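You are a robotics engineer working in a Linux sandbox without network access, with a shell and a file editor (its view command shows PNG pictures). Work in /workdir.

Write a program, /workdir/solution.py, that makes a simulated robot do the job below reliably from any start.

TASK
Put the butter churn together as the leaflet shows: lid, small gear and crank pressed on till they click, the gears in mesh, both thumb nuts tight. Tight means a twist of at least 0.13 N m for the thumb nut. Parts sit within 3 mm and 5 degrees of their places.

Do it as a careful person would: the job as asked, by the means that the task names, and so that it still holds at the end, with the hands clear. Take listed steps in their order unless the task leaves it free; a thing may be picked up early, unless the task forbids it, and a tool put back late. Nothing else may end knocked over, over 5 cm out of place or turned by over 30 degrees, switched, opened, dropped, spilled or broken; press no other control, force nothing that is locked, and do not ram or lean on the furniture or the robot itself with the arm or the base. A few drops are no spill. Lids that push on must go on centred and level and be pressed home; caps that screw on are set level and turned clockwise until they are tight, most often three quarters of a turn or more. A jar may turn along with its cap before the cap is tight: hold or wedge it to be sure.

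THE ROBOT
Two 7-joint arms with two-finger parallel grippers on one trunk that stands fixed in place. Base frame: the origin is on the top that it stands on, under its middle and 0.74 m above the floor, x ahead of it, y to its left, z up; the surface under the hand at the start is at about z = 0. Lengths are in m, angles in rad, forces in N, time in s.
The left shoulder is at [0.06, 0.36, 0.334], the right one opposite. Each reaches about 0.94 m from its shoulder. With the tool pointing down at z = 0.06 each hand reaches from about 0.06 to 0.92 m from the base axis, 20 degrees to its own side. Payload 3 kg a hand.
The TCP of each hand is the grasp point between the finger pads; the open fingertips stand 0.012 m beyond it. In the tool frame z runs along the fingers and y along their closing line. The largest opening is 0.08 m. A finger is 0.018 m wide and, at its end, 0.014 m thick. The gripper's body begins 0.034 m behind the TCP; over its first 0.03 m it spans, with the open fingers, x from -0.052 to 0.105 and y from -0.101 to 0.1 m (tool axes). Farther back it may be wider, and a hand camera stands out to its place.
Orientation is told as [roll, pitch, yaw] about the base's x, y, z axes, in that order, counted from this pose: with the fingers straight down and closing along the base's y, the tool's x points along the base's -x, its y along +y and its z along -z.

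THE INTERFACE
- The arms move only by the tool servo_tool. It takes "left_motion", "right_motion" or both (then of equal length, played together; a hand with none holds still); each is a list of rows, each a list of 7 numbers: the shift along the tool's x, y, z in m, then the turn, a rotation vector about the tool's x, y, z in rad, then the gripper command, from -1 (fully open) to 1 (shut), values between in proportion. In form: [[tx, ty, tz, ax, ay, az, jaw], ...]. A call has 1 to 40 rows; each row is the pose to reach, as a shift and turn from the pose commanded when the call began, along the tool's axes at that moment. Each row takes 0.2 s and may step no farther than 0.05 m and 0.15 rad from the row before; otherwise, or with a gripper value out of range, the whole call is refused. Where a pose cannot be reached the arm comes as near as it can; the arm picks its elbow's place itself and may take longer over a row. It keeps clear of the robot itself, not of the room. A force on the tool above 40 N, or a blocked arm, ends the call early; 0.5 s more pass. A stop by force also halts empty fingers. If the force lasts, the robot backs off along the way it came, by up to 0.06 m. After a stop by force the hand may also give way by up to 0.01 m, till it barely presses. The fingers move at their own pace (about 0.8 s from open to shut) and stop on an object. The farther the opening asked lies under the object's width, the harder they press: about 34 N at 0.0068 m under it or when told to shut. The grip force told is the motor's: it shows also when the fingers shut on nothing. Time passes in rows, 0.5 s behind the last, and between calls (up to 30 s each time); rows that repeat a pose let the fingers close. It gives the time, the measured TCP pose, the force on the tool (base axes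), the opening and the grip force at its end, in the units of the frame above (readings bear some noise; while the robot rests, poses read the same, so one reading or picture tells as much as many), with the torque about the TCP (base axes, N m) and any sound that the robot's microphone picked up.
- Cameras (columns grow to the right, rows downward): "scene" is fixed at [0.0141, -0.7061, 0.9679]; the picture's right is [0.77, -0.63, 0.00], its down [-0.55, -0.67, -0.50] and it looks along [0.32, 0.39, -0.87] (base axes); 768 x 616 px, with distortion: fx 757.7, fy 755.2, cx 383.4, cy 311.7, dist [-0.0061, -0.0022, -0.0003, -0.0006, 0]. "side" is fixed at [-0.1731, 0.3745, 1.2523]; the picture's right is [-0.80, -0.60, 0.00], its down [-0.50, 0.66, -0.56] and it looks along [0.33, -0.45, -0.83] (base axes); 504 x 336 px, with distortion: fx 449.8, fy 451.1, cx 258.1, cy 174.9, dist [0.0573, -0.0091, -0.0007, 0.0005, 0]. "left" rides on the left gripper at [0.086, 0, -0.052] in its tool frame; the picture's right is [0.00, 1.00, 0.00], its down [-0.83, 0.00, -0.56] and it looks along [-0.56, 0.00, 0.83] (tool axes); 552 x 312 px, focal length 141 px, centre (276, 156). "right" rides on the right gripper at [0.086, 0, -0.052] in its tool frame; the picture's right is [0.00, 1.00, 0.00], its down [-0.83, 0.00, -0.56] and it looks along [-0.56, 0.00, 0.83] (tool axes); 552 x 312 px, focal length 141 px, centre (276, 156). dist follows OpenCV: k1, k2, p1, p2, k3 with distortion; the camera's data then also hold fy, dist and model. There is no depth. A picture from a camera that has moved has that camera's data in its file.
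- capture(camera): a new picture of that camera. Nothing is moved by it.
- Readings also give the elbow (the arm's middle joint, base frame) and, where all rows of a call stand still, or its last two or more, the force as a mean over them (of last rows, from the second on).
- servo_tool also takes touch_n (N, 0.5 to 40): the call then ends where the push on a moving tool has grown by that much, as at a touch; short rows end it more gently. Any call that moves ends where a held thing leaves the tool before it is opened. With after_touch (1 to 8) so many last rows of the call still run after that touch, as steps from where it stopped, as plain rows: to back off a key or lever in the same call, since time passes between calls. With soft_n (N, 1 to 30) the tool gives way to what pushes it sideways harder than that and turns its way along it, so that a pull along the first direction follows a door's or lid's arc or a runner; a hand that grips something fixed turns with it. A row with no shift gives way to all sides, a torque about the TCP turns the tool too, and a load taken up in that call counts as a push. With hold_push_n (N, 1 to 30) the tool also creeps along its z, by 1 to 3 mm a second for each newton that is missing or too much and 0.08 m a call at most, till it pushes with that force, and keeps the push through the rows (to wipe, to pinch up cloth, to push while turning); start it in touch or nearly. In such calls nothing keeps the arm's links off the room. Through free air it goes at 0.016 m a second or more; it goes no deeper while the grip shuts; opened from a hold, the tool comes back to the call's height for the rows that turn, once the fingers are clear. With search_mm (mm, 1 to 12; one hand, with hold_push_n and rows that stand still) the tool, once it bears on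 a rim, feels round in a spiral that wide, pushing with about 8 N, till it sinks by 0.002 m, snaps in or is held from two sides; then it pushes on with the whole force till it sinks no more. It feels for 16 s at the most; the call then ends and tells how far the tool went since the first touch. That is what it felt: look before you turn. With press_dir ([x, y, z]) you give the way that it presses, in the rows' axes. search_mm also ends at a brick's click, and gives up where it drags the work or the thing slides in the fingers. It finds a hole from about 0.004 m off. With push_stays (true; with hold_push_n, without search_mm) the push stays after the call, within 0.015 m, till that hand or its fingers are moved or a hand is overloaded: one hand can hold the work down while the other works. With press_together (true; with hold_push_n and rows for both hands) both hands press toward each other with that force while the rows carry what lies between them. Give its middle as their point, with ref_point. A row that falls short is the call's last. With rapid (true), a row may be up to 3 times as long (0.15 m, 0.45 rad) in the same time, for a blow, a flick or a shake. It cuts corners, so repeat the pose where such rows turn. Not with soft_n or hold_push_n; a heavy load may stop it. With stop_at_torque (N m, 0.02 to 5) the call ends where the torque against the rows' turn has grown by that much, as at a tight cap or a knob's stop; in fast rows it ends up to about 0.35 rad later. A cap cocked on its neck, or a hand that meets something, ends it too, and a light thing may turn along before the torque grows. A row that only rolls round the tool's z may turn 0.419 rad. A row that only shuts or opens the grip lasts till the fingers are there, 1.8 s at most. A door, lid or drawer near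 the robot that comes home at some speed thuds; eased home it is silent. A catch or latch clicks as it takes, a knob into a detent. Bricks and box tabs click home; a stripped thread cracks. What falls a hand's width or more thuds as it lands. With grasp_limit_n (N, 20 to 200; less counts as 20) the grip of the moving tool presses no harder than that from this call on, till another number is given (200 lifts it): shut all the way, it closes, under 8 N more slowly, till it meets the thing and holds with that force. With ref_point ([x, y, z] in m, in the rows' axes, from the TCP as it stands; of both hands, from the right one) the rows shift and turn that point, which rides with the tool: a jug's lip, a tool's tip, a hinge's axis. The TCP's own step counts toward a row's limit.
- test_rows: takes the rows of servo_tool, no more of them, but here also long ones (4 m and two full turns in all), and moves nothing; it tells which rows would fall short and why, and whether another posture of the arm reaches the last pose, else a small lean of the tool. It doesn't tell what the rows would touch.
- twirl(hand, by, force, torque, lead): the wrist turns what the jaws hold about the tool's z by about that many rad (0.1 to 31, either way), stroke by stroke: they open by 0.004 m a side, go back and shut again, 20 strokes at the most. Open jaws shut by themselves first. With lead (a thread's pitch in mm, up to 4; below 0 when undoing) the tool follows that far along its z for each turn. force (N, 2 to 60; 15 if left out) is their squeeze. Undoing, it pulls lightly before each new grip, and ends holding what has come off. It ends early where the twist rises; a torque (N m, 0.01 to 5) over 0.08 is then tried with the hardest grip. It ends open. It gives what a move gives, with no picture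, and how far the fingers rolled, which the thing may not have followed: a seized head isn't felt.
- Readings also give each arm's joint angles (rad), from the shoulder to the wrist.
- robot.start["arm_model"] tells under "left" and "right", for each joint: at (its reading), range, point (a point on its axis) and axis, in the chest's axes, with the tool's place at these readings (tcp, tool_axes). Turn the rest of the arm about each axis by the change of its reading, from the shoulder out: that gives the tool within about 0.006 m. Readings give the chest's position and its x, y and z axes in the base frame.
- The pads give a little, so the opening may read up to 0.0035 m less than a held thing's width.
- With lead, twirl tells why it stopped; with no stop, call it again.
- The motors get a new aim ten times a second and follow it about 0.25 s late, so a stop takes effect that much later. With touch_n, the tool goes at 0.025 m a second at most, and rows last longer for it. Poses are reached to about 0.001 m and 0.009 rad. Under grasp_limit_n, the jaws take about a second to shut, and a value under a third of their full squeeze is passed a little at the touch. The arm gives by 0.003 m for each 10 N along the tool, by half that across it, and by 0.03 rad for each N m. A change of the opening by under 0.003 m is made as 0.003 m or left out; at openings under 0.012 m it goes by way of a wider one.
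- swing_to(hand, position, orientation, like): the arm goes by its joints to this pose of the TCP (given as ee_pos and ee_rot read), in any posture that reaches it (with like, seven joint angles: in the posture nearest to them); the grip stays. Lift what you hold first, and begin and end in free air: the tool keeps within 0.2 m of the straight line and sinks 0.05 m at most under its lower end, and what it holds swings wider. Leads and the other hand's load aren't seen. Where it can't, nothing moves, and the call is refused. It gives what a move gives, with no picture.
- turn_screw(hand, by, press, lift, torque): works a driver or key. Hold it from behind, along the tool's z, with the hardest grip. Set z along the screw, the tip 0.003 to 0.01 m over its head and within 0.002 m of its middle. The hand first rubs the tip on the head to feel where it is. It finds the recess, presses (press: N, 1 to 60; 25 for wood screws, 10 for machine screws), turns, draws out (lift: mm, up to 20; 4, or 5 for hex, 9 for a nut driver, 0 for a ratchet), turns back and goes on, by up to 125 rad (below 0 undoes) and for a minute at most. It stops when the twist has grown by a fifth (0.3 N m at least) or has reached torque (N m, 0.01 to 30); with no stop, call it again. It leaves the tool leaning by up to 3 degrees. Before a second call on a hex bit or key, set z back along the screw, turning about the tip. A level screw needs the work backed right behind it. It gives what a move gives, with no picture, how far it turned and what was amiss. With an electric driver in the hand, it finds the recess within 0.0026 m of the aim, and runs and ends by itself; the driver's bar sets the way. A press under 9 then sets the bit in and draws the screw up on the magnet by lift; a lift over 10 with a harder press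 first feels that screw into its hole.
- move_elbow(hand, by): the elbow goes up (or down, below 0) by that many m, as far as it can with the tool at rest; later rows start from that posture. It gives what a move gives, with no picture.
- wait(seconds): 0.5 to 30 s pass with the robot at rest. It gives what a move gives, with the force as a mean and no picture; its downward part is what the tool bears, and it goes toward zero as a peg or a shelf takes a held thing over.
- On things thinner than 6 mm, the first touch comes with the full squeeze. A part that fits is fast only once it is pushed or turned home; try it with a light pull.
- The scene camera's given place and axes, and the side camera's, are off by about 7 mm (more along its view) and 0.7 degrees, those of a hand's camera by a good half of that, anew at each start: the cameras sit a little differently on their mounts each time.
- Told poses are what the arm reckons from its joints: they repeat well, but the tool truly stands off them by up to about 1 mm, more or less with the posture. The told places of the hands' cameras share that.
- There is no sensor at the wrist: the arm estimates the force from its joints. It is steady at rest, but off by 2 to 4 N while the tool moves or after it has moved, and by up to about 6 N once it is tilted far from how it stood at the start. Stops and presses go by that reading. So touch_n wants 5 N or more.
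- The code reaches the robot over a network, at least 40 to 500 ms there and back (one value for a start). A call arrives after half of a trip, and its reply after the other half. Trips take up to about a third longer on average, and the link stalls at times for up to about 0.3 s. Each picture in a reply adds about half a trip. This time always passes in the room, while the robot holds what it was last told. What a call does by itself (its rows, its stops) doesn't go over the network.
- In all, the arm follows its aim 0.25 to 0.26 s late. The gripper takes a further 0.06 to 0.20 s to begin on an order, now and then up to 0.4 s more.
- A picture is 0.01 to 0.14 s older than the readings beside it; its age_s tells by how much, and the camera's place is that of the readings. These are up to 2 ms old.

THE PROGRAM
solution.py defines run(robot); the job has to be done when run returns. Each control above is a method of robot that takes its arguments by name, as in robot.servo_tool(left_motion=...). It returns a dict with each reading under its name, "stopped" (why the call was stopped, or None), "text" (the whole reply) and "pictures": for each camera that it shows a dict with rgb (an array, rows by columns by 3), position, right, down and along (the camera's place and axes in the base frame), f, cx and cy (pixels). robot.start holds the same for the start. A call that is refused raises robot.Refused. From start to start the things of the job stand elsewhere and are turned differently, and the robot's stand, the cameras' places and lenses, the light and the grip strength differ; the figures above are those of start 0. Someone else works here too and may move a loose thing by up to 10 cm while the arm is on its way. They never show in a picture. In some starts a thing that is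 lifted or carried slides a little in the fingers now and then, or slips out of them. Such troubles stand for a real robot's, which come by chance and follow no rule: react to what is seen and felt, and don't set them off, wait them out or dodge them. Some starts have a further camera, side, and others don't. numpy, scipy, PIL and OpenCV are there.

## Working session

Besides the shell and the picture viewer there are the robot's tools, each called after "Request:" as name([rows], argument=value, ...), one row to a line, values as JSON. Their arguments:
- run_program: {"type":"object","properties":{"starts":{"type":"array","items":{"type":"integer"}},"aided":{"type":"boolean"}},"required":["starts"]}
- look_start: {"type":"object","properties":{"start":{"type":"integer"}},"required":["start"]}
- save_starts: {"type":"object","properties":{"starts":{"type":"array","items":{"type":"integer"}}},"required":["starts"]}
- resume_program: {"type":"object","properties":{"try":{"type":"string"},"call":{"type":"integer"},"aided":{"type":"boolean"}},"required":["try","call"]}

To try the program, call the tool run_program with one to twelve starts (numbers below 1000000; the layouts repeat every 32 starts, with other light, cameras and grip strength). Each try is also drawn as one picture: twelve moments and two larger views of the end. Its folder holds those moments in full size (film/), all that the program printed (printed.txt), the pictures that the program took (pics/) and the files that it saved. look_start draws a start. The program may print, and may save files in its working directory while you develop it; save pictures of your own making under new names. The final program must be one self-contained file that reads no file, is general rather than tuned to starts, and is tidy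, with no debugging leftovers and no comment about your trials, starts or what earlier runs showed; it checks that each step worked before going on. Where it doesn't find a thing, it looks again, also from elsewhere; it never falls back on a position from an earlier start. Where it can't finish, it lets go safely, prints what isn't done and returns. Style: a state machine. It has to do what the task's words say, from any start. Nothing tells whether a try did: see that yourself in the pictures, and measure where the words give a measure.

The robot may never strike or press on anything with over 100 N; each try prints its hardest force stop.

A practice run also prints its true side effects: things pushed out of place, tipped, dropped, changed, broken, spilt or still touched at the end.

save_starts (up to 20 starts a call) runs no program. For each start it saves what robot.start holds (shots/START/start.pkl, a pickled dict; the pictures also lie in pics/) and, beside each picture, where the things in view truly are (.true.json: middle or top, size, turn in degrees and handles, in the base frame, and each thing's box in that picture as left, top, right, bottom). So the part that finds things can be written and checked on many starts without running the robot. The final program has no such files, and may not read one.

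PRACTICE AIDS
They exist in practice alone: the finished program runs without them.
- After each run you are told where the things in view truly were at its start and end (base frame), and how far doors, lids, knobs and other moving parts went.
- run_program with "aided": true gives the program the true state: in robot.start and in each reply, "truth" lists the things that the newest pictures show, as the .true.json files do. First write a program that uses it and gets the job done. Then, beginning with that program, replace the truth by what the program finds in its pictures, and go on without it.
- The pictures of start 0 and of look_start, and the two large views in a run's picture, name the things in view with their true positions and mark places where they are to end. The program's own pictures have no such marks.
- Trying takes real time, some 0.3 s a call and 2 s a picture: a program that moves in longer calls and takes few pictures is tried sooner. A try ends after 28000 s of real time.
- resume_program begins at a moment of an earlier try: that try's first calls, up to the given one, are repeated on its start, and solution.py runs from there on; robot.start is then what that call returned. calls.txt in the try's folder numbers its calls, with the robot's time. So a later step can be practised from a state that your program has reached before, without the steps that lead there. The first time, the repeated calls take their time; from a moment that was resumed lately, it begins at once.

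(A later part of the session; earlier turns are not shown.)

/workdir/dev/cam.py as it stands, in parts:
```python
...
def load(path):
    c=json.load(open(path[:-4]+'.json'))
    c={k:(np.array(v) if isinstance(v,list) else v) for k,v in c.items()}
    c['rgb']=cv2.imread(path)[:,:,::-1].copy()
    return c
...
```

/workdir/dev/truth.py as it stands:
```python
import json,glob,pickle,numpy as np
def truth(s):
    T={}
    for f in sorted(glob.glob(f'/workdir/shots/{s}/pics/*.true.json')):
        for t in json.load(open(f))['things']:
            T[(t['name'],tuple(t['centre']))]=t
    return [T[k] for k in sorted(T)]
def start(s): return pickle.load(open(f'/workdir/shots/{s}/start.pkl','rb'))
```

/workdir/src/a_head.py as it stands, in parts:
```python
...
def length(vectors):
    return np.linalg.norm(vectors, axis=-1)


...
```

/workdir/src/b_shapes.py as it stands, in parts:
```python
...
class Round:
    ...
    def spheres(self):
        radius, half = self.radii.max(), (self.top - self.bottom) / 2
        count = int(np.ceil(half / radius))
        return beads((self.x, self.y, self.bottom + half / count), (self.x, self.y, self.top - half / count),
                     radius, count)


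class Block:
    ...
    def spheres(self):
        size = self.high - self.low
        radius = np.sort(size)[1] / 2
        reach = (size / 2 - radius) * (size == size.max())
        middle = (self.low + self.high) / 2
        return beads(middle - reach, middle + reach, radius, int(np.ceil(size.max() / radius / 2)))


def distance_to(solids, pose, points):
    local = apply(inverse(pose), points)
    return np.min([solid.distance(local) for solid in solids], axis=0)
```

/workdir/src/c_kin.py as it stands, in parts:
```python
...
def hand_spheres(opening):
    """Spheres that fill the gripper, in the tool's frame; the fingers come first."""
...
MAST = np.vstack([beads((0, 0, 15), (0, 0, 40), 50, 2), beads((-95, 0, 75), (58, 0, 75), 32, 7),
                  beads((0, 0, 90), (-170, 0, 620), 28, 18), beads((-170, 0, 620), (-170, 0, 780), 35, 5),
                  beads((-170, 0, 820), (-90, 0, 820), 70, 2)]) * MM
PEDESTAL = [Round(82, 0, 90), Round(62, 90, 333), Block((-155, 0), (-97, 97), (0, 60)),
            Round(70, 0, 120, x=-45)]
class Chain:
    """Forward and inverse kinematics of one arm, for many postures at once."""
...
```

```bash
cd /workdir; ls runs; cat runs/015_start5/printed.txt; tail -n2 runs/015*/printed.txt
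```

```text
003_start0
004_start0
005_start0
005_start32
006_start0
006_start32
007_start28
008_start28
009_start28
010_start28
011_start28
012_start28
013_start28
014_start28
015_start12
015_start19
015_start28
015_start5
right [ True] dt 2.6 dq [-1.03 -0.38 -0.1   0.38 -0.02  0.   -0.25] off [-0.006 -0.002  0.003  0.002  0.003 -0.    -0.008] [-0.8 -0.1  0.6] None chest axes: [[1.0, -0.0001, 0.0], [0.0001, 1.0, 0.0], [0.0, 0.0, 1.0]]
left [ True] dt 1.8 dq [ 0.62 -0.35 -0.1   0.3  -0.01  0.04  0.  ] off [-0.022 -0.     0.021  0.     0.012  0.002 -0.006] [-0.4  0.1 -0.1] None chest axes: [[1.0, 0.0, 0.0], [0.0, 1.0, 0.0], [0.0, 0.0, 1.0]]
left [ True] dt 4.5 dq [ 0.02  0.   -0.02 -0.   -0.01 -0.   -2.79] off [ 0.02   0.002 -0.019  0.    -0.01  -0.002  0.01 ] [ 0.  -0.1 -0.6] None chest axes: [[1.0, 0.0, 0.0], [0.0, 1.0, 0.0], [0.0, 0.0, 1.0]]
left [ True] dt 3.7 dq [ 0.41  1.1   0.02 -1.33 -0.19  0.71  2.19] off [-0.014  0.001  0.021 -0.003 -0.011  0.003  0.005] [-0.5  0.3 -0.3] None chest axes: [[1.0, 0.0, 0.0], [0.0, 1.0, 0.0], [0.0, 0.0, 1.0]]
left [ True] dt 0.9 dq [ 0.01  0.02 -0.02  0.04  0.01 -0.06  0.01] off [-0.019  0.002  0.024 -0.005 -0.014  0.004  0.004] [ 0.4 -0.1  0.7] None chest axes: [[1.0, 0.0, 0.0], [0.0, 1.0, 0.0], [0.0, 0.0, 1.0]]
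left [ True] dt 2.9 dq [-0.93 -1.19  0.48  1.29  0.5  -0.62 -0.17] off [ 0.024  0.006 -0.022  0.    -0.015 -0.003  0.013] [0.  0.1 0. ] None chest axes: [[1.0, 0.0001, 0.0], [-0.0001, 1.0, 0.0], [0.0, 0.0, 1.0]]
left [ True] dt 1.5 dq [ 0.49  0.05 -0.48  0.01 -0.26 -0.03  0.21] off [-0.014 -0.     0.014  0.     0.003 -0.    -0.002] [ 0.3  0.3 -0.3] None chest axes: [[1.0, 0.0, 0.0], [0.0, 1.0, 0.0], [0.0, 0.0, 1.0]]
real 24.76677894592285
left [ True] dt 5.5 dq [-0.82 -0.05 -0.01 -0.1  -0.    0.14  0.22] off [ 0.005  0.004 -0.003 -0.004 -0.003  0.004  0.004] [ 0.2  0.1 -0.3] None chest axes: [[1.0, 0.0001, 0.0], [-0.0001, 1.0, 0.0], [0.0, 0.0, 1.0]]
right [ True] dt 2.5 dq [ 1.06 -0.06 -0.    0.18 -0.   -0.11  0.19] off [-0.007 -0.     0.009 -0.     0.007 -0.001 -0.006] [0.  0.8 0.2] None chest axes: [[1.0, 0.0001, 0.0], [-0.0001, 1.0, 0.0], [0.0, 0.0, 1.0]]
real 62.56718182563782 1798460228.2635062
==> runs/015_start12/printed.txt <==
right [ True] dt 2.7 dq [ 1.06 -0.06 -0.    0.18  0.   -0.12  0.18] off [-0.006 -0.001  0.007 -0.001  0.007  0.003 -0.005] [-0.2  0.   0.1] None chest axes: [[1.0, 0.0001, 0.0], [-0.0001, 1.0, 0.0], [0.0, 0.0, 1.0]]
real 69.92935538291931 1798460235.403278

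==> runs/015_start19/printed.txt <==
right [ True] dt 2.5 dq [ 1.06 -0.06 -0.    0.18 -0.   -0.12  0.18] off [-0.008  0.003  0.01  -0.002  0.003  0.005 -0.003] [0.2 0.  0.2] None chest axes: [[1.0, 0.0, 0.0], [0.0, 1.0, 0.0], [0.0, 0.0, 1.0]]
real 55.781076431274414 1798460220.3627133

==> runs/015_start28/printed.txt <==
right [ True] dt 2.5 dq [ 1.06 -0.06 -0.01  0.18 -0.   -0.12  0.19] off [-0.011 -0.001  0.01  -0.001  0.005  0.002 -0.002] [-0.4 -0.1  0.2] None chest axes: [[1.0, 0.0001, 0.0], [-0.0001, 1.0, 0.0], [0.0, 0.0, 1.0]]
real 67.9035713672638 1798460230.7605968

==> runs/015_start5/printed.txt <==
right [ True] dt 2.5 dq [ 1.06 -0.06 -0.    0.18 -0.   -0.11  0.19] off [-0.007 -0.     0.009 -0.     0.007 -0.001 -0.006] [0.  0.8 0.2] None chest axes: [[1.0, 0.0001, 0.0], [-0.0001, 1.0, 0.0], [0.0, 0.0, 1.0]]
real 62.56718182563782 1798460228.2635062
```

```bash
cd /workdir; cat > dev/t5.py <<'E'
import sys,glob,pickle; sys.path.insert(0,'/workdir/dev')
from truth import *
exec(''.join(open('/workdir/src/'+f).read() for f in ('a_head.py','b_shapes.py','c_kin.py')))
np.set_printoptions(precision=3,suppress=True,linewidth=200)
D=sum([pickle.load(open(f,'rb')) for f in glob.glob('runs/015*/data.pkl')],[])
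st=start(28); C={n:Chain(st['arm_model'][n],np.array(st['chest position'])) for n in ('left','right')}
H=hand_spheres(0.08)
rows=[]
for n,T,q,qo,text,*_ in D:
    other='left' if n=='right' else 'right'
    c,r=C[n].spheres(q,H); c=c[0]; co,ro=C[other].spheres(qo,H)
    d1=(length(c[:,None]-MAST[:,:3])-MAST[:,3]-r[:,None]); i1=np.unravel_index(d1.argmin(),d1.shape)
    d2=distance_to(PEDESTAL,C[other].foot,c)-r
    d3=distance_to(PEDESTAL,C[n].foot,c[13:])-r[13:]
    d4=(length(c[:,None]-co[0])-ro-r[:,None])
    ds=[d1.min(),d2.min(),d3.min(),d4.min()]; k=int(np.argmin(ds))
    idx=[i1[0],d2.argmin(),d3.argmin()+13,np.unravel_index(d4.argmin(),d4.shape)[0]][k]
    lab='ok' if 'every row' in text else 'oth' if 'another posture' in text else 'NO'
    rows.append((k,ds[k],lab,idx,c[idx],n,text))
for k in range(4):
    R=sorted([r for r in rows if r[0]==k],key=lambda r:r[1]); print('kind',k,len(R))
    print(' '.join(f"{r[1]*1e3:.0f}{'+' if r[2]=='ok' else 'o' if r[2]=='oth' else 'X'}" for r in R))
    for r in [r for r in R if r[2]=='NO'][-8:]: print('   ',round(r[1],3),r[3]-len(C['left'].link_of),r[4],r[5],r[6][30:130])
E
python3 dev/t5.py
```

```text
kind 0 236
-5o -5X -4+ -4+ -4+ -4+ -3+ -3+ -3X -2+ -2o -2X -2+ -1X -1X -1o -1+ -1o -0X -0o -0o 0+ 0o 1o 1+ 1o 1o 1+ 1X 2+ 2X 2o 2+ 2+ 2o 2+ 3o 3+ 3o 3+ 4+ 4+ 4+ 4+ 4o 4+ 4o 4+ 4o 5o 5o 5+ 5+ 5o 5o 5+ 6+ 6X 6o 6+ 6+ 7o 7+ 7o 8+ 8+ 8+ 8+ 8o 8+ 9o 9+ 9+ 10o 10+ 10o 11+ 11+ 11+ 12o 12+ 12+ 12+ 13o 13o 13o 13o 14+ 14o 14+ 14+ 15o 15+ 16+ 16+ 16o 16+ 16o 16+ 17+ 17o 17+ 17o 17+ 18+ 18o 18+ 18+ 18o 18+ 18+ 18+ 19o 19+ 19o 19o 19+ 20o 20+ 20o 20o 20+ 20o 20o 21+ 21+ 21+ 22+ 22X 22+ 22+ 22+ 22+ 23+ 23+ 23+ 23+ 24+ 24+ 24o 25+ 25o 25+ 26+ 26+ 26X 26+ 27o 27+ 27+ 27+ 28o 28o 28o 29+ 29+ 29o 29+ 29o 30o 30o 31+ 31+ 31o 31+ 32o 32o 32+ 32X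 33+ 34o 34+ 34+ 34o 36+ 36o 36+ 37o 37o 37o 37o 37+ 38+ 38+ 39+ 39o 39+ 40+ 40o 40+ 40o 40+ 40+ 40+ 40+ 41+ 41+ 41+ 41o 41+ 42+ 42+ 42+ 42+ 43+ 43o 44+ 44+ 44+ 44+ 44o 44+ 44+ 44+ 45o 45+ 45o 45o 46+ 46+ 46+ 47+ 47o 47o 47+ 47+ 48+ 48+ 48+ 48+ 48+ 49o 49+ 50+ 50+ 50o
    -0.001 45 [-0.014 -0.035  0.262] left w 2 (row 2: the arm would meet the robot's body; short by 0.006 m and 0.0 rad; no clear posture reac
    -0.0 -1 [-0.029 -0.085  0.237] left w 1, 2 (row 1: the arm would meet the robot's body; short by 0.112 m and 0.681 rad; no clear posture
    0.001 61 [-0.005 -0.036  0.269] right ow 2 (row 2: the arm would meet the robot's body; short by 0.051 m and 0.0 rad; no clear posture rea
    0.002 8 [ 0.004 -0.005  0.196] right ow 2 (row 2: the arm would meet the robot's body; short by 0.024 m and 0.0 rad; no clear posture rea
    0.006 30 [ 0.001 -0.056  0.075] left w 1, 2 (row 1: the arm would meet the robot's body; short by 0.078 m and 0.349 rad; no clear posture
    0.022 58 [-0.025 -0.075  0.137] left w 1, 2 (row 1: the arm would meet the robot's body; short by 0.022 m and 0.017 rad; no clear posture
    0.026 61 [0.139 0.041 0.087] right ow 1, 2 (row 1: joint 7 at its end (1 is at the shoulder); short by 0.102 m and 0.628 rad; no clear 
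    0.032 29 [-0.046 -0.07   0.244] left w 1, 2 (row 1: the arm would meet the robot's body; short by 0.05 m and 0.262 rad; no clear posture 
kind 1 48
-5X -5X -3X 0X 0X 1X 1o 2X 4X 5X 5X 6X 6X 8X 9X 9X 11X 12X 12o 12+ 14o 14X 14X 16X 20o 21X 22o 22X 23o 23o 25o 25+ 28o 28o 29o 29o 29+ 31o 32X 34o 34X 37o 38o 38o 38o 40o 43+ 46o
    0.012 65 [ 0.142 -0.268  0.214] left w 1, 2 (row 1: the arm would meet the other arm; short by 0.082 m and 0.471 rad; no clear posture re
    0.014 58 [ 0.164 -0.295  0.055] left w 1, 2 (row 1: the arm would meet the other arm; short by 0.006 m and 0.017 rad; no clear posture re
    0.014 43 [ 0.141 -0.291  0.072] left w 1, 2 (row 1: the arm would meet the other arm; short by 0.06 m and 0.471 rad; no clear posture rea
    0.016 43 [ 0.098 -0.259  0.074] left w 1, 2 (row 1: the arm would meet the other arm; short by 0.045 m and 0.349 rad; no clear posture re
    0.021 51 [ 0.073 -0.247  0.177] left w 1, 2 (row 1: the arm would meet the other arm; short by 0.068 m and 0.157 rad; no clear posture re
    0.022 43 [ 0.112 -0.259  0.062] left w 1, 2 (row 1: the arm would meet the robot's body; short by 0.069 m and 0.576 rad; no clear posture
    0.032 55 [ 0.104 -0.243  0.167] left w 1, 2 (row 1: the arm would meet the other arm; short by 0.046 m and 0.244 rad; no clear posture re
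    0.034 55 [ 0.057 -0.233  0.167] left w 1, 2 (row 1: the arm would meet the robot's body; short by 0.05 m and 0.297 rad; no clear posture 
kind 2 33
-0o 13o 18o 24o 24o 30o 31o 31o 33o 34o 35o 36o 38o 38o 39o 39o 40+ 40o 40o 41o 42o 43+ 43o 43o 45o 46o 46o 47o 47+ 47o 47+ 47o 48o
kind 3 43
-48X -48X -46X -43X -41X -37X -34X -33X -33X -31X -27X -25X -24X -21X -18X -17X -15X -13X -11X -9X -9X -8X -8X -4X -2X 1o 2X 4X 5X 5X 6X 9X 12o 13o 17X 18o 20X 23o 24o 29o 29+ 35o 46o
    0.002 65 [ 0.159 -0.232  0.27 ] left w 1, 2 (row 1: the arm would meet the other arm; short by 0.046 m and 0.209 rad; no clear posture re
    0.004 61 [ 0.061 -0.232  0.325] left w 1, 2 (row 1: the arm would meet the other arm; short by 0.03 m and 0.087 rad; no clear posture rea
    0.005 63 [ 0.127 -0.204  0.364] left w 1, 2 (row 1: the arm would meet the other arm; short by 0.038 m and 0.262 rad; no clear posture re
    0.005 65 [ 0.23  -0.3    0.326] left w 1, 2 (row 1: the arm would meet the other arm; short by 0.06 m and 0.07 rad; no clear posture reac
    0.006 65 [ 0.181 -0.28   0.244] left w 1, 2 (row 1: the arm would meet the other arm; short by 0.064 m and 0.367 rad; no clear posture re
    0.009 65 [ 0.112 -0.195  0.34 ] left w 1, 2 (row 1: the arm would meet the other arm; short by 0.076 m and 0.122 rad; no clear posture re
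    0.017 -1 [ 0.23  -0.293  0.407] left w 1, 2 (row 1: the arm is stretched; short by 0.009 m and 0.035 rad; no clear posture reaches the la
    0.02 -1 [ 0.235 -0.243  0.318] left w 1, 2 (row 1: the arm would meet the other arm; short by 0.105 m and 0.157 rad; no clear posture re
```

```bash
cd /workdir; cat > dev/col.py <<'E'
import sys,pickle; sys.path.insert(0,'/workdir/dev')
from truth import *; from cam import proj; from mont import mont
import numpy as np, cv2, json
# crops of each part in hand and scene pictures
rng=np.random.default_rng(0)
names=['small gear','thumb nut','black sleeve','large gear','gear bridge','butter churn crank','butter churn lid','maple paddle','butter churn jar']
rows={n:[] for n in names}
for s in range(32):
    st=start(s)
    for cam in ('scene','left','right'):
        im=st['pictures'][cam]['rgb']
        for t in json.load(open(f'shots/{s}/pics/000_{cam}.true.json'))['things']:
            if t['name'] in rows:
                l,tp,r,b=t['box']; cx,cy=(l+r)/2,(tp+b)/2; h=max(r-l,b-tp)*0.8+4
                M=np.array([[40/h,0,40-cx*40/h],[0,40/h,40-cy*40/h]])
                rows[t['name']].append(cv2.warpAffine(im,M,(80,80),flags=cv2.INTER_NEAREST)[:,:,::-1])
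out=[]
for n in names:
    R=rows[n]; idx=rng.permutation(len(R))[:44]; R=[R[i] for i in idx]; R+=[np.zeros((80,80,3),np.uint8)]*(44-len(R))
    out+= [np.hstack(R[:22]),np.hstack(R[22:])]
cv2.imwrite('dev/m.png',np.vstack(out))
E
python3 dev/col.py
```

```text
Traceback (most recent call last):
  File "/workdir/dev/col.py", line 14, in <module>
    l,tp,r,b=t['box']; cx,cy=(l+r)/2,(tp+b)/2; h=max(r-l,b-tp)*0.8+4
             ~^^^^^^^
KeyError: 'box'
```

View /workdir/dev/m.png

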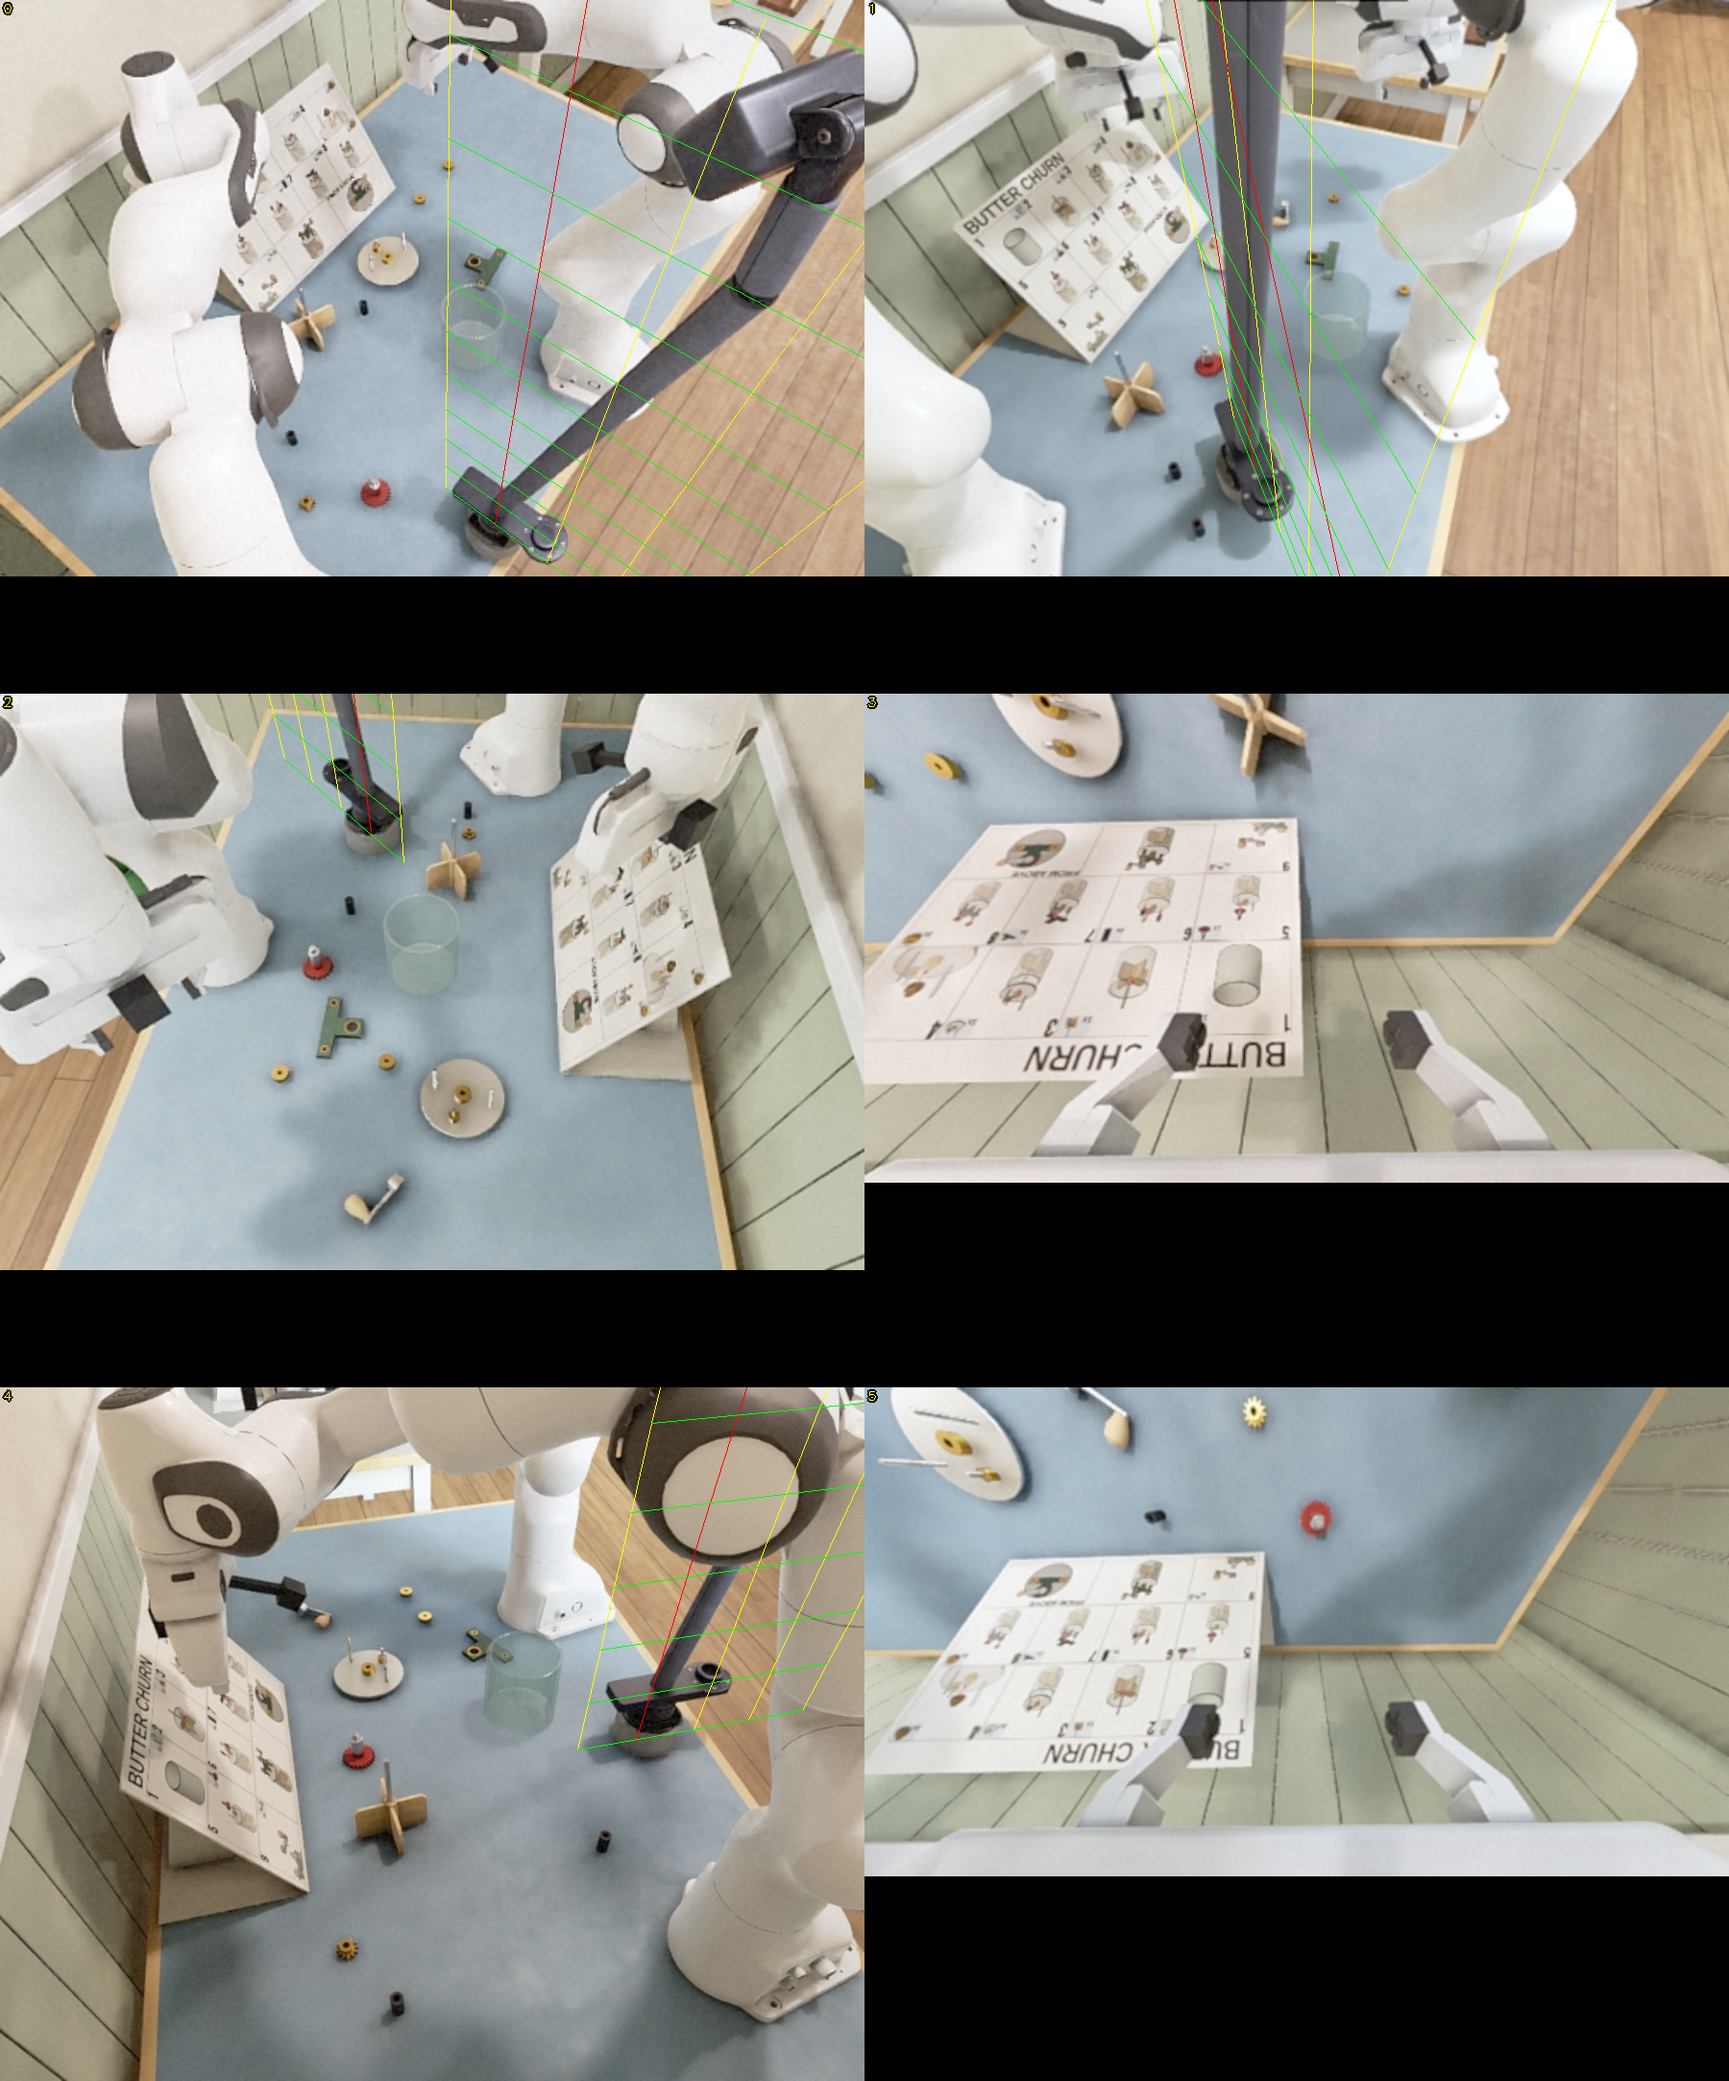

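```bash
cd /workdir; sed -i "s/if t\['name'\] in rows:/if t['name'] in rows and 'box' in t:/" dev/col.py; python3 dev/col.py && echo done
```

```text
done
```

```bash
cd /workdir && ls -la . src dev runs 2>/dev/null | head -120 && cat src/a_head.py src/b_shapes.py src/c_kin.py
```

```text
.:
total 48
drwxr-xr-x  8 agent agent  4096 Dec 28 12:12 .
drwxr-xr-x 22 root  root   4096 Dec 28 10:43 ..
drwxr-xr-x  2 agent agent  4096 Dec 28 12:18 dev
drwxr-xr-x  2 agent agent  4096 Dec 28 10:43 pics
drwxr-xr-x 20 agent agent  4096 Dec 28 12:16 runs
drwxr-xr-x 34 agent agent  4096 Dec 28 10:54 shots
-rw-r--r--  1 agent agent 12551 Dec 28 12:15 solution.py
drwxr-xr-x  2 agent agent  4096 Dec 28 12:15 src
drwxr-xr-x  3 agent agent  4096 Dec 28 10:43 start0

dev:
total 18512
drwxr-xr-x 2 agent agent    4096 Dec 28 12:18 .
drwxr-xr-x 8 agent agent    4096 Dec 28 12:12 ..
-rw-r--r-- 1 agent agent 2082579 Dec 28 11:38 a.png
-rw-r--r-- 1 agent agent 2979275 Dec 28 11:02 b.png
-rw-r--r-- 1 agent agent    2773 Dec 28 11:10 ba.py
-rw-r--r-- 1 agent agent     833 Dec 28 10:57 cam.py
-rw-r--r-- 1 agent agent    1131 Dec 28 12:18 col.py
-rw-r--r-- 1 agent agent    1077 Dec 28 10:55 ex1.py
-rw-r--r-- 1 agent agent    2892 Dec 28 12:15 ex10.py
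-rw-r--r-- 1 agent agent    1566 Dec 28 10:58 ex2.py
-rw-r--r-- 1 agent agent    1439 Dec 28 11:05 ex3.py
-rw-r--r-- 1 agent agent    2198 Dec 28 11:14 ex4.py
-rw-r--r-- 1 agent agent    1725 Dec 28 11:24 ex5.py
-rw-r--r-- 1 agent agent    1261 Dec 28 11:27 ex6.py
-rw-r--r-- 1 agent agent    2097 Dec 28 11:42 ex7.py
-rw-r--r-- 1 agent agent    2363 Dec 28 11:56 ex8.py
-rw-r--r-- 1 agent agent    2900 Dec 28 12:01 ex9.py
-rw-r--r-- 1 agent agent    3489 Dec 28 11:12 fing.pkl
-rw-r--r-- 1 agent agent    1619 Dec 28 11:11 fing.py
-rw-r--r-- 1 agent agent    6193 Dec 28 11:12 fing2.py
-rw-r--r-- 1 agent agent    1170 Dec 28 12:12 kin.py
-rw-r--r-- 1 agent agent    4300 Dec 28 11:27 lib0.py
-rw-r--r-- 1 agent agent 3387369 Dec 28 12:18 m.png
-rw-r--r-- 1 agent agent 2645843 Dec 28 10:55 m0.png
-rw-r--r-- 1 agent agent 2537208 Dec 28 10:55 m1.png
-rw-r--r-- 1 agent agent 2554847 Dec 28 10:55 m2.png
-rw-r--r-- 1 agent agent 2626184 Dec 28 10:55 m3.png
-rw-r--r-- 1 agent agent    1572 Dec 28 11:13 meas.py
-rw-r--r-- 1 agent agent    1021 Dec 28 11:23 meas2.py
-rw-r--r-- 1 agent agent     730 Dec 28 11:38 meas3.py
-rw-r--r-- 1 agent agent     871 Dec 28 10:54 mont.py
-rw-r--r-- 1 agent agent     581 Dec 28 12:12 t1.py
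-rw-r--r-- 1 agent agent    2007 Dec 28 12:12 t2.py
-rw-r--r-- 1 agent agent     970 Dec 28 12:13 t3.py
-rw-r--r-- 1 agent agent     789 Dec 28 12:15 t4.py
-rw-r--r-- 1 agent agent    1448 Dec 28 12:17 t5.py
-rw-r--r-- 1 agent agent     340 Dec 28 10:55 truth.py

runs:
total 80
drwxr-xr-x 20 agent agent 4096 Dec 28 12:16 .
drwxr-xr-x  8 agent agent 4096 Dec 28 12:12 ..
drwxr-xr-x  4 agent agent 4096 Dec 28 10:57 003_start0
drwxr-xr-x  4 agent agent 4096 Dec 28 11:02 004_start0
drwxr-xr-x  4 agent agent 4096 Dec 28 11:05 005_start0
drwxr-xr-x  4 agent agent 4096 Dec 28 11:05 005_start32
drwxr-xr-x  4 agent agent 4096 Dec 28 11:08 006_start0
drwxr-xr-x  4 agent agent 4096 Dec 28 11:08 006_start32
drwxr-xr-x  4 agent agent 4096 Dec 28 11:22 007_start28
drwxr-xr-x  4 agent agent 4096 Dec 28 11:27 008_start28
drwxr-xr-x  4 agent agent 4096 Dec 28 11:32 009_start28
drwxr-xr-x  4 agent agent 4096 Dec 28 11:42 010_start28
drwxr-xr-x  4 agent agent 4096 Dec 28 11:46 011_start28
drwxr-xr-x  4 agent agent 4096 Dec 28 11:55 012_start28
drwxr-xr-x  4 agent agent 4096 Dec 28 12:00 013_start28
drwxr-xr-x  4 agent agent 4096 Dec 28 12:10 014_start28
drwxr-xr-x  4 agent agent 4096 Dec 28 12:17 015_start12
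drwxr-xr-x  4 agent agent 4096 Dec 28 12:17 015_start19
drwxr-xr-x  4 agent agent 4096 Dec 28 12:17 015_start28
drwxr-xr-x  4 agent agent 4096 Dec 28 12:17 015_start5

src:
total 24
drwxr-xr-x 2 agent agent 4096 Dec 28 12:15 .
drwxr-xr-x 8 agent agent 4096 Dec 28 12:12 ..
-rw-r--r-- 1 agent agent 1544 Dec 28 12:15 a_head.py
-rw-r--r-- 1 agent agent 2038 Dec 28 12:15 b_shapes.py
-rw-r--r-- 1 agent agent 6077 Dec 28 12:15 c_kin.py
"""Puts the butter churn together with two arms, from what their cameras show.

Lengths are in metres, angles in radians, poses are 4 x 4 matrices in the base frame.
The tables of shapes are written in millimetres.
"""
from dataclasses import dataclass, field
from enum import Enum, auto

import cv2
import numpy as np
from scipy.optimize import least_squares
from scipy.spatial.transform import Rotation

MM = 1e-3
DEG = np.pi / 180


class Trouble(Exception):
    """A step did not work out; the state machine decides what to do about it."""


# ---------------------------------------------------------------- poses

def shift(x=0.0, y=0.0, z=0.0):
    pose = np.eye(4)
    pose[:3, 3] = x, y, z
    return pose


def turn(x=0.0, y=0.0, z=0.0):
    pose = np.eye(4)
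    pose[:3, :3] = Rotation.from_rotvec([x, y, z]).as_matrix()
    return pose


def inverse(pose):
    return np.linalg.inv(pose)


def apply(pose, points):
    return np.asarray(points) @ pose[:3, :3].T + pose[:3, 3]


def rotvec(pose):
    return Rotation.from_matrix(pose[..., :3, :3]).as_rotvec()


def heading(pose):
    return np.arctan2(pose[1, 0], pose[0, 0])


def wrap(angle):
    return (angle + np.pi) % (2 * np.pi) - np.pi


def length(vectors):
    return np.linalg.norm(vectors, axis=-1)


def unit(vectors):
    return vectors / np.maximum(length(vectors), 1e-12)[..., None]


def beads(start, end, radius, count):
    """A row of spheres (x, y, z, radius)."""
    return np.c_[np.linspace(start, end, count), np.full(count, radius)]


DOWN = turn(y=np.pi)


# ---------------------------------------------------------------- shapes

def _outside(*excess):
    """Signed distance from how far a point exceeds each of a solid's bounds."""
    excess = np.stack(excess)
    return np.sqrt((np.maximum(excess, 0) ** 2).sum(0)) + np.minimum(excess.max(0), 0)


class Round:
    """An upright cylinder or cone."""

    def __init__(self, radius, bottom, top, x=0.0, y=0.0, top_radius=None, colour=None, outline="bst"):
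        self.x, self.y, self.bottom, self.top = x * MM, y * MM, bottom * MM, top * MM
        self.radii = np.array([radius, radius if top_radius is None else top_radius]) * MM
        self.colour, self.outline = colour, outline

    def distance(self, p):
        radius = np.interp(p[..., 2], [self.bottom, self.top], self.radii)
        return _outside(np.hypot(p[..., 0] - self.x, p[..., 1] - self.y) - radius,
                        np.maximum(self.bottom - p[..., 2], p[..., 2] - self.top))

    def spheres(self):
        radius, half = self.radii.max(), (self.top - self.bottom) / 2
        count = int(np.ceil(half / radius))
        return beads((self.x, self.y, self.bottom + half / count), (self.x, self.y, self.top - half / count),
                     radius, count)


class Block:
    """A box along its part's axes."""

    def __init__(self, xs, ys, zs, colour=None, outline="bst"):
        self.low, self.high = np.array([xs, ys, zs]).T * MM
        self.colour, self.outline = colour, outline

    def distance(self, p):
        return _outside(*np.moveaxis(np.maximum(self.low - p, p - self.high), -1, 0))

    def spheres(self):
        size = self.high - self.low
        radius = np.sort(size)[1] / 2
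        reach = (size / 2 - radius) * (size == size.max())
        middle = (self.low + self.high) / 2
        return beads(middle - reach, middle + reach, radius, int(np.ceil(size.max() / radius / 2)))


def distance_to(solids, pose, points):
    local = apply(inverse(pose), points)
    return np.min([solid.distance(local) for solid in solids], axis=0)


# ---------------------------------------------------------------- the robot's body

def hand_spheres(opening):
    """Spheres that fill the gripper, in the tool's frame; the fingers come first."""
    half = opening / MM / 2
    fingers = [beads((-3, side * (half + y), z), (3, side * (half + y), z), radius, 2)
               for side in (-1, 1) for y, z, radius in ((7, 5, 7), (8, -5, 7), (14, -16, 9), (16, -27, 9))]
    body = [beads((x, -91, -44), (x, 91, -44), 10, 14) for x in (-11, 11)]
    body += [beads((0, -77, -62), (0, 77, -62), 26, 7), beads((0, -72, -82), (0, 72, -82), 31, 5),
             beads((-34, 0, -63), (-34, 0, -85), 21, 2), beads((93, 0, -63), (93, 0, -63), 27, 1),
             beads((40, 0, -98), (68, 0, -80), 14, 2), beads((-58, 0, -125), (-58, 0, -125), 33, 1),
             beads((0, 0, -135), (0, 0, -240), 50, 4)]
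    return np.vstack(fingers + body) * MM


FINGER_SPHERES = 16
MAST = np.vstack([beads((0, 0, 15), (0, 0, 40), 50, 2), beads((-95, 0, 75), (58, 0, 75), 32, 7),
                  beads((0, 0, 90), (-170, 0, 620), 28, 18), beads((-170, 0, 620), (-170, 0, 780), 35, 5),
                  beads((-170, 0, 820), (-90, 0, 820), 70, 2)]) * MM
PEDESTAL = [Round(82, 0, 90), Round(62, 90, 333), Block((-155, 0), (-97, 97), (0, 60)),
            Round(70, 0, 120, x=-45)]


class Chain:
    """Forward and inverse kinematics of one arm, for many postures at once."""

    def __init__(self, model, chest):
        self.rest = np.array(model["at"])
        self.axes = unit(np.array(model["axis"]))
        self.points = np.array(model["point"]) + chest
        self.low, self.high = np.array(model["range"]).T
        self.tcp = shift(*(np.array(model["tcp"]) + chest))
        self.tcp[:3, :3] = Rotation.from_matrix(np.array(model["tool_axes"]).T).as_matrix()
        self.foot = shift(*self.points[0, :2])
        self.sense = np.sign(self.axes[0, 2])
        shoulder, upper, elbow, wrist = self.points[[1, 2, 3, 4]]
        forearm = self.axes[4] * ((wrist - elbow) @ self.axes[4])
        across = self.axes[[1, 3, 5]]
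        rows = [(1, beads(shoulder - 0.07 * across[0], shoulder + 0.07 * across[0], 0.062, 3)),
                (1, beads(0.7 * shoulder + 0.3 * upper, 0.2 * shoulder + 0.8 * upper, 0.062, 4)),
                (2, beads(elbow - 0.06 * across[1], elbow + 0.06 * across[1], 0.06, 3)),
                (3, beads(wrist - 0.8 * forearm, wrist - 0.55 * forearm, 0.062, 3)),
                (4, beads(wrist - 0.4 * forearm + 0.06 * across[2], wrist + 0.075 * across[2], 0.052, 4)),
                (5, beads(wrist, wrist, 0.06, 1))]
        self.link_of = np.concatenate([[link] * len(spheres) for link, spheres in rows])
        self.link_spheres = np.vstack([spheres for _, spheres in rows])

    def links(self, postures):
        """How each link has moved from its place in the model: postures x 7 x 4 x 4."""
        angles = np.atleast_2d(postures) - self.rest
        steps = np.tile(np.eye(4), angles.shape + (1, 1))
        turns = Rotation.from_rotvec((angles[..., None] * self.axes).reshape(-1, 3)).as_matrix()
        steps[..., :3, :3] = turns.reshape(-1, 7, 3, 3)
        steps[..., :3, 3] = self.points - np.einsum("nkij,kj->nki", steps[..., :3, :3], self.points)
        for k in range(1, 7):
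            steps[:, k] = steps[:, k - 1] @ steps[:, k]
        return steps

    def tool(self, postures):
        return self.links(postures)[:, 6] @ self.tcp

    def spheres(self, postures, carried):
        """Centres and radii of the links' spheres, then of those carried in the tool's frame."""
        rest = np.vstack([self.link_spheres[:, :3], apply(self.tcp, carried[:, :3])])
        moves = self.links(postures)[:, np.r_[self.link_of, [6] * len(carried)]]
        centres = np.einsum("nkij,kj->nki", moves[..., :3, :3], rest) + moves[..., :3, 3]
        return centres, np.r_[self.link_spheres[:, 3], carried[:, 3]]

    def guess(self, targets, swivel):
        """Elbow-up postures that point the arm at the targets."""
        flange = targets[:, :3, 3] - 0.2 * targets[:, :3, 2] - self.foot[:3, 3]
        bearing = np.arctan2(flange[:, 1], flange[:, 0])
        far = np.clip((np.hypot(flange[:, 0], flange[:, 1]) - 0.3) / 0.45, 0, 1)
        roll = wrap(np.arctan2(-targets[:, 0, 1], targets[:, 1, 1]) - bearing)
        zero = np.zeros(len(targets))
        return np.stack([self.sense * bearing - swivel, far - 0.2, zero + swivel, 2.8 - 1.7 * far, zero,
                         0.6 + 0.4 * far, -self.sense * roll], axis=1)

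    def solve(self, targets, postures):
        """Postures near the given ones, with the same third joint, that reach the targets; and which do."""
        postures = np.array(np.broadcast_to(postures, (len(targets), 7)))
        free = [0, 1, 3, 4, 5, 6]
        for _ in range(14):
            links = self.links(postures)
            tool = links[:, 6] @ self.tcp
            error = np.c_[targets[:, :3, 3] - tool[:, :3, 3],
                          0.25 * rotvec(targets[:, :3, :3] @ tool[:, :3, :3].transpose(0, 2, 1))]
            if np.abs(error).max() < 1e-4:
                break
            axes = np.einsum("nkij,kj->nki", links[..., :3, :3], self.axes)
            points = np.einsum("nkij,kj->nki", links[..., :3, :3], self.points) + links[..., :3, 3]
            jacobian = np.concatenate([np.cross(axes, tool[:, None, :3, 3] - points), 0.25 * axes], 2)[:, free]
            step = np.linalg.solve(jacobian @ jacobian.transpose(0, 2, 1) + 3e-4 * np.eye(6),
                                   jacobian @ error[..., None])[..., 0]
            postures[:, free] += step / np.maximum(1, np.abs(step).max(1, keepdims=True) / 0.6)
            postures[:, :6] = np.clip(postures[:, :6], self.low[:6], self.high[:6])
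        middle = (self.low[6] + self.high[6]) / 2
        postures[:, 6] = middle + wrap(postures[:, 6] - middle)
        return postures, length(error) < 1e-3

    def slack(self, postures):
        """How far the joint nearest to its end is from it."""
        return np.minimum(postures - self.low, self.high - postures).min(-1)
```

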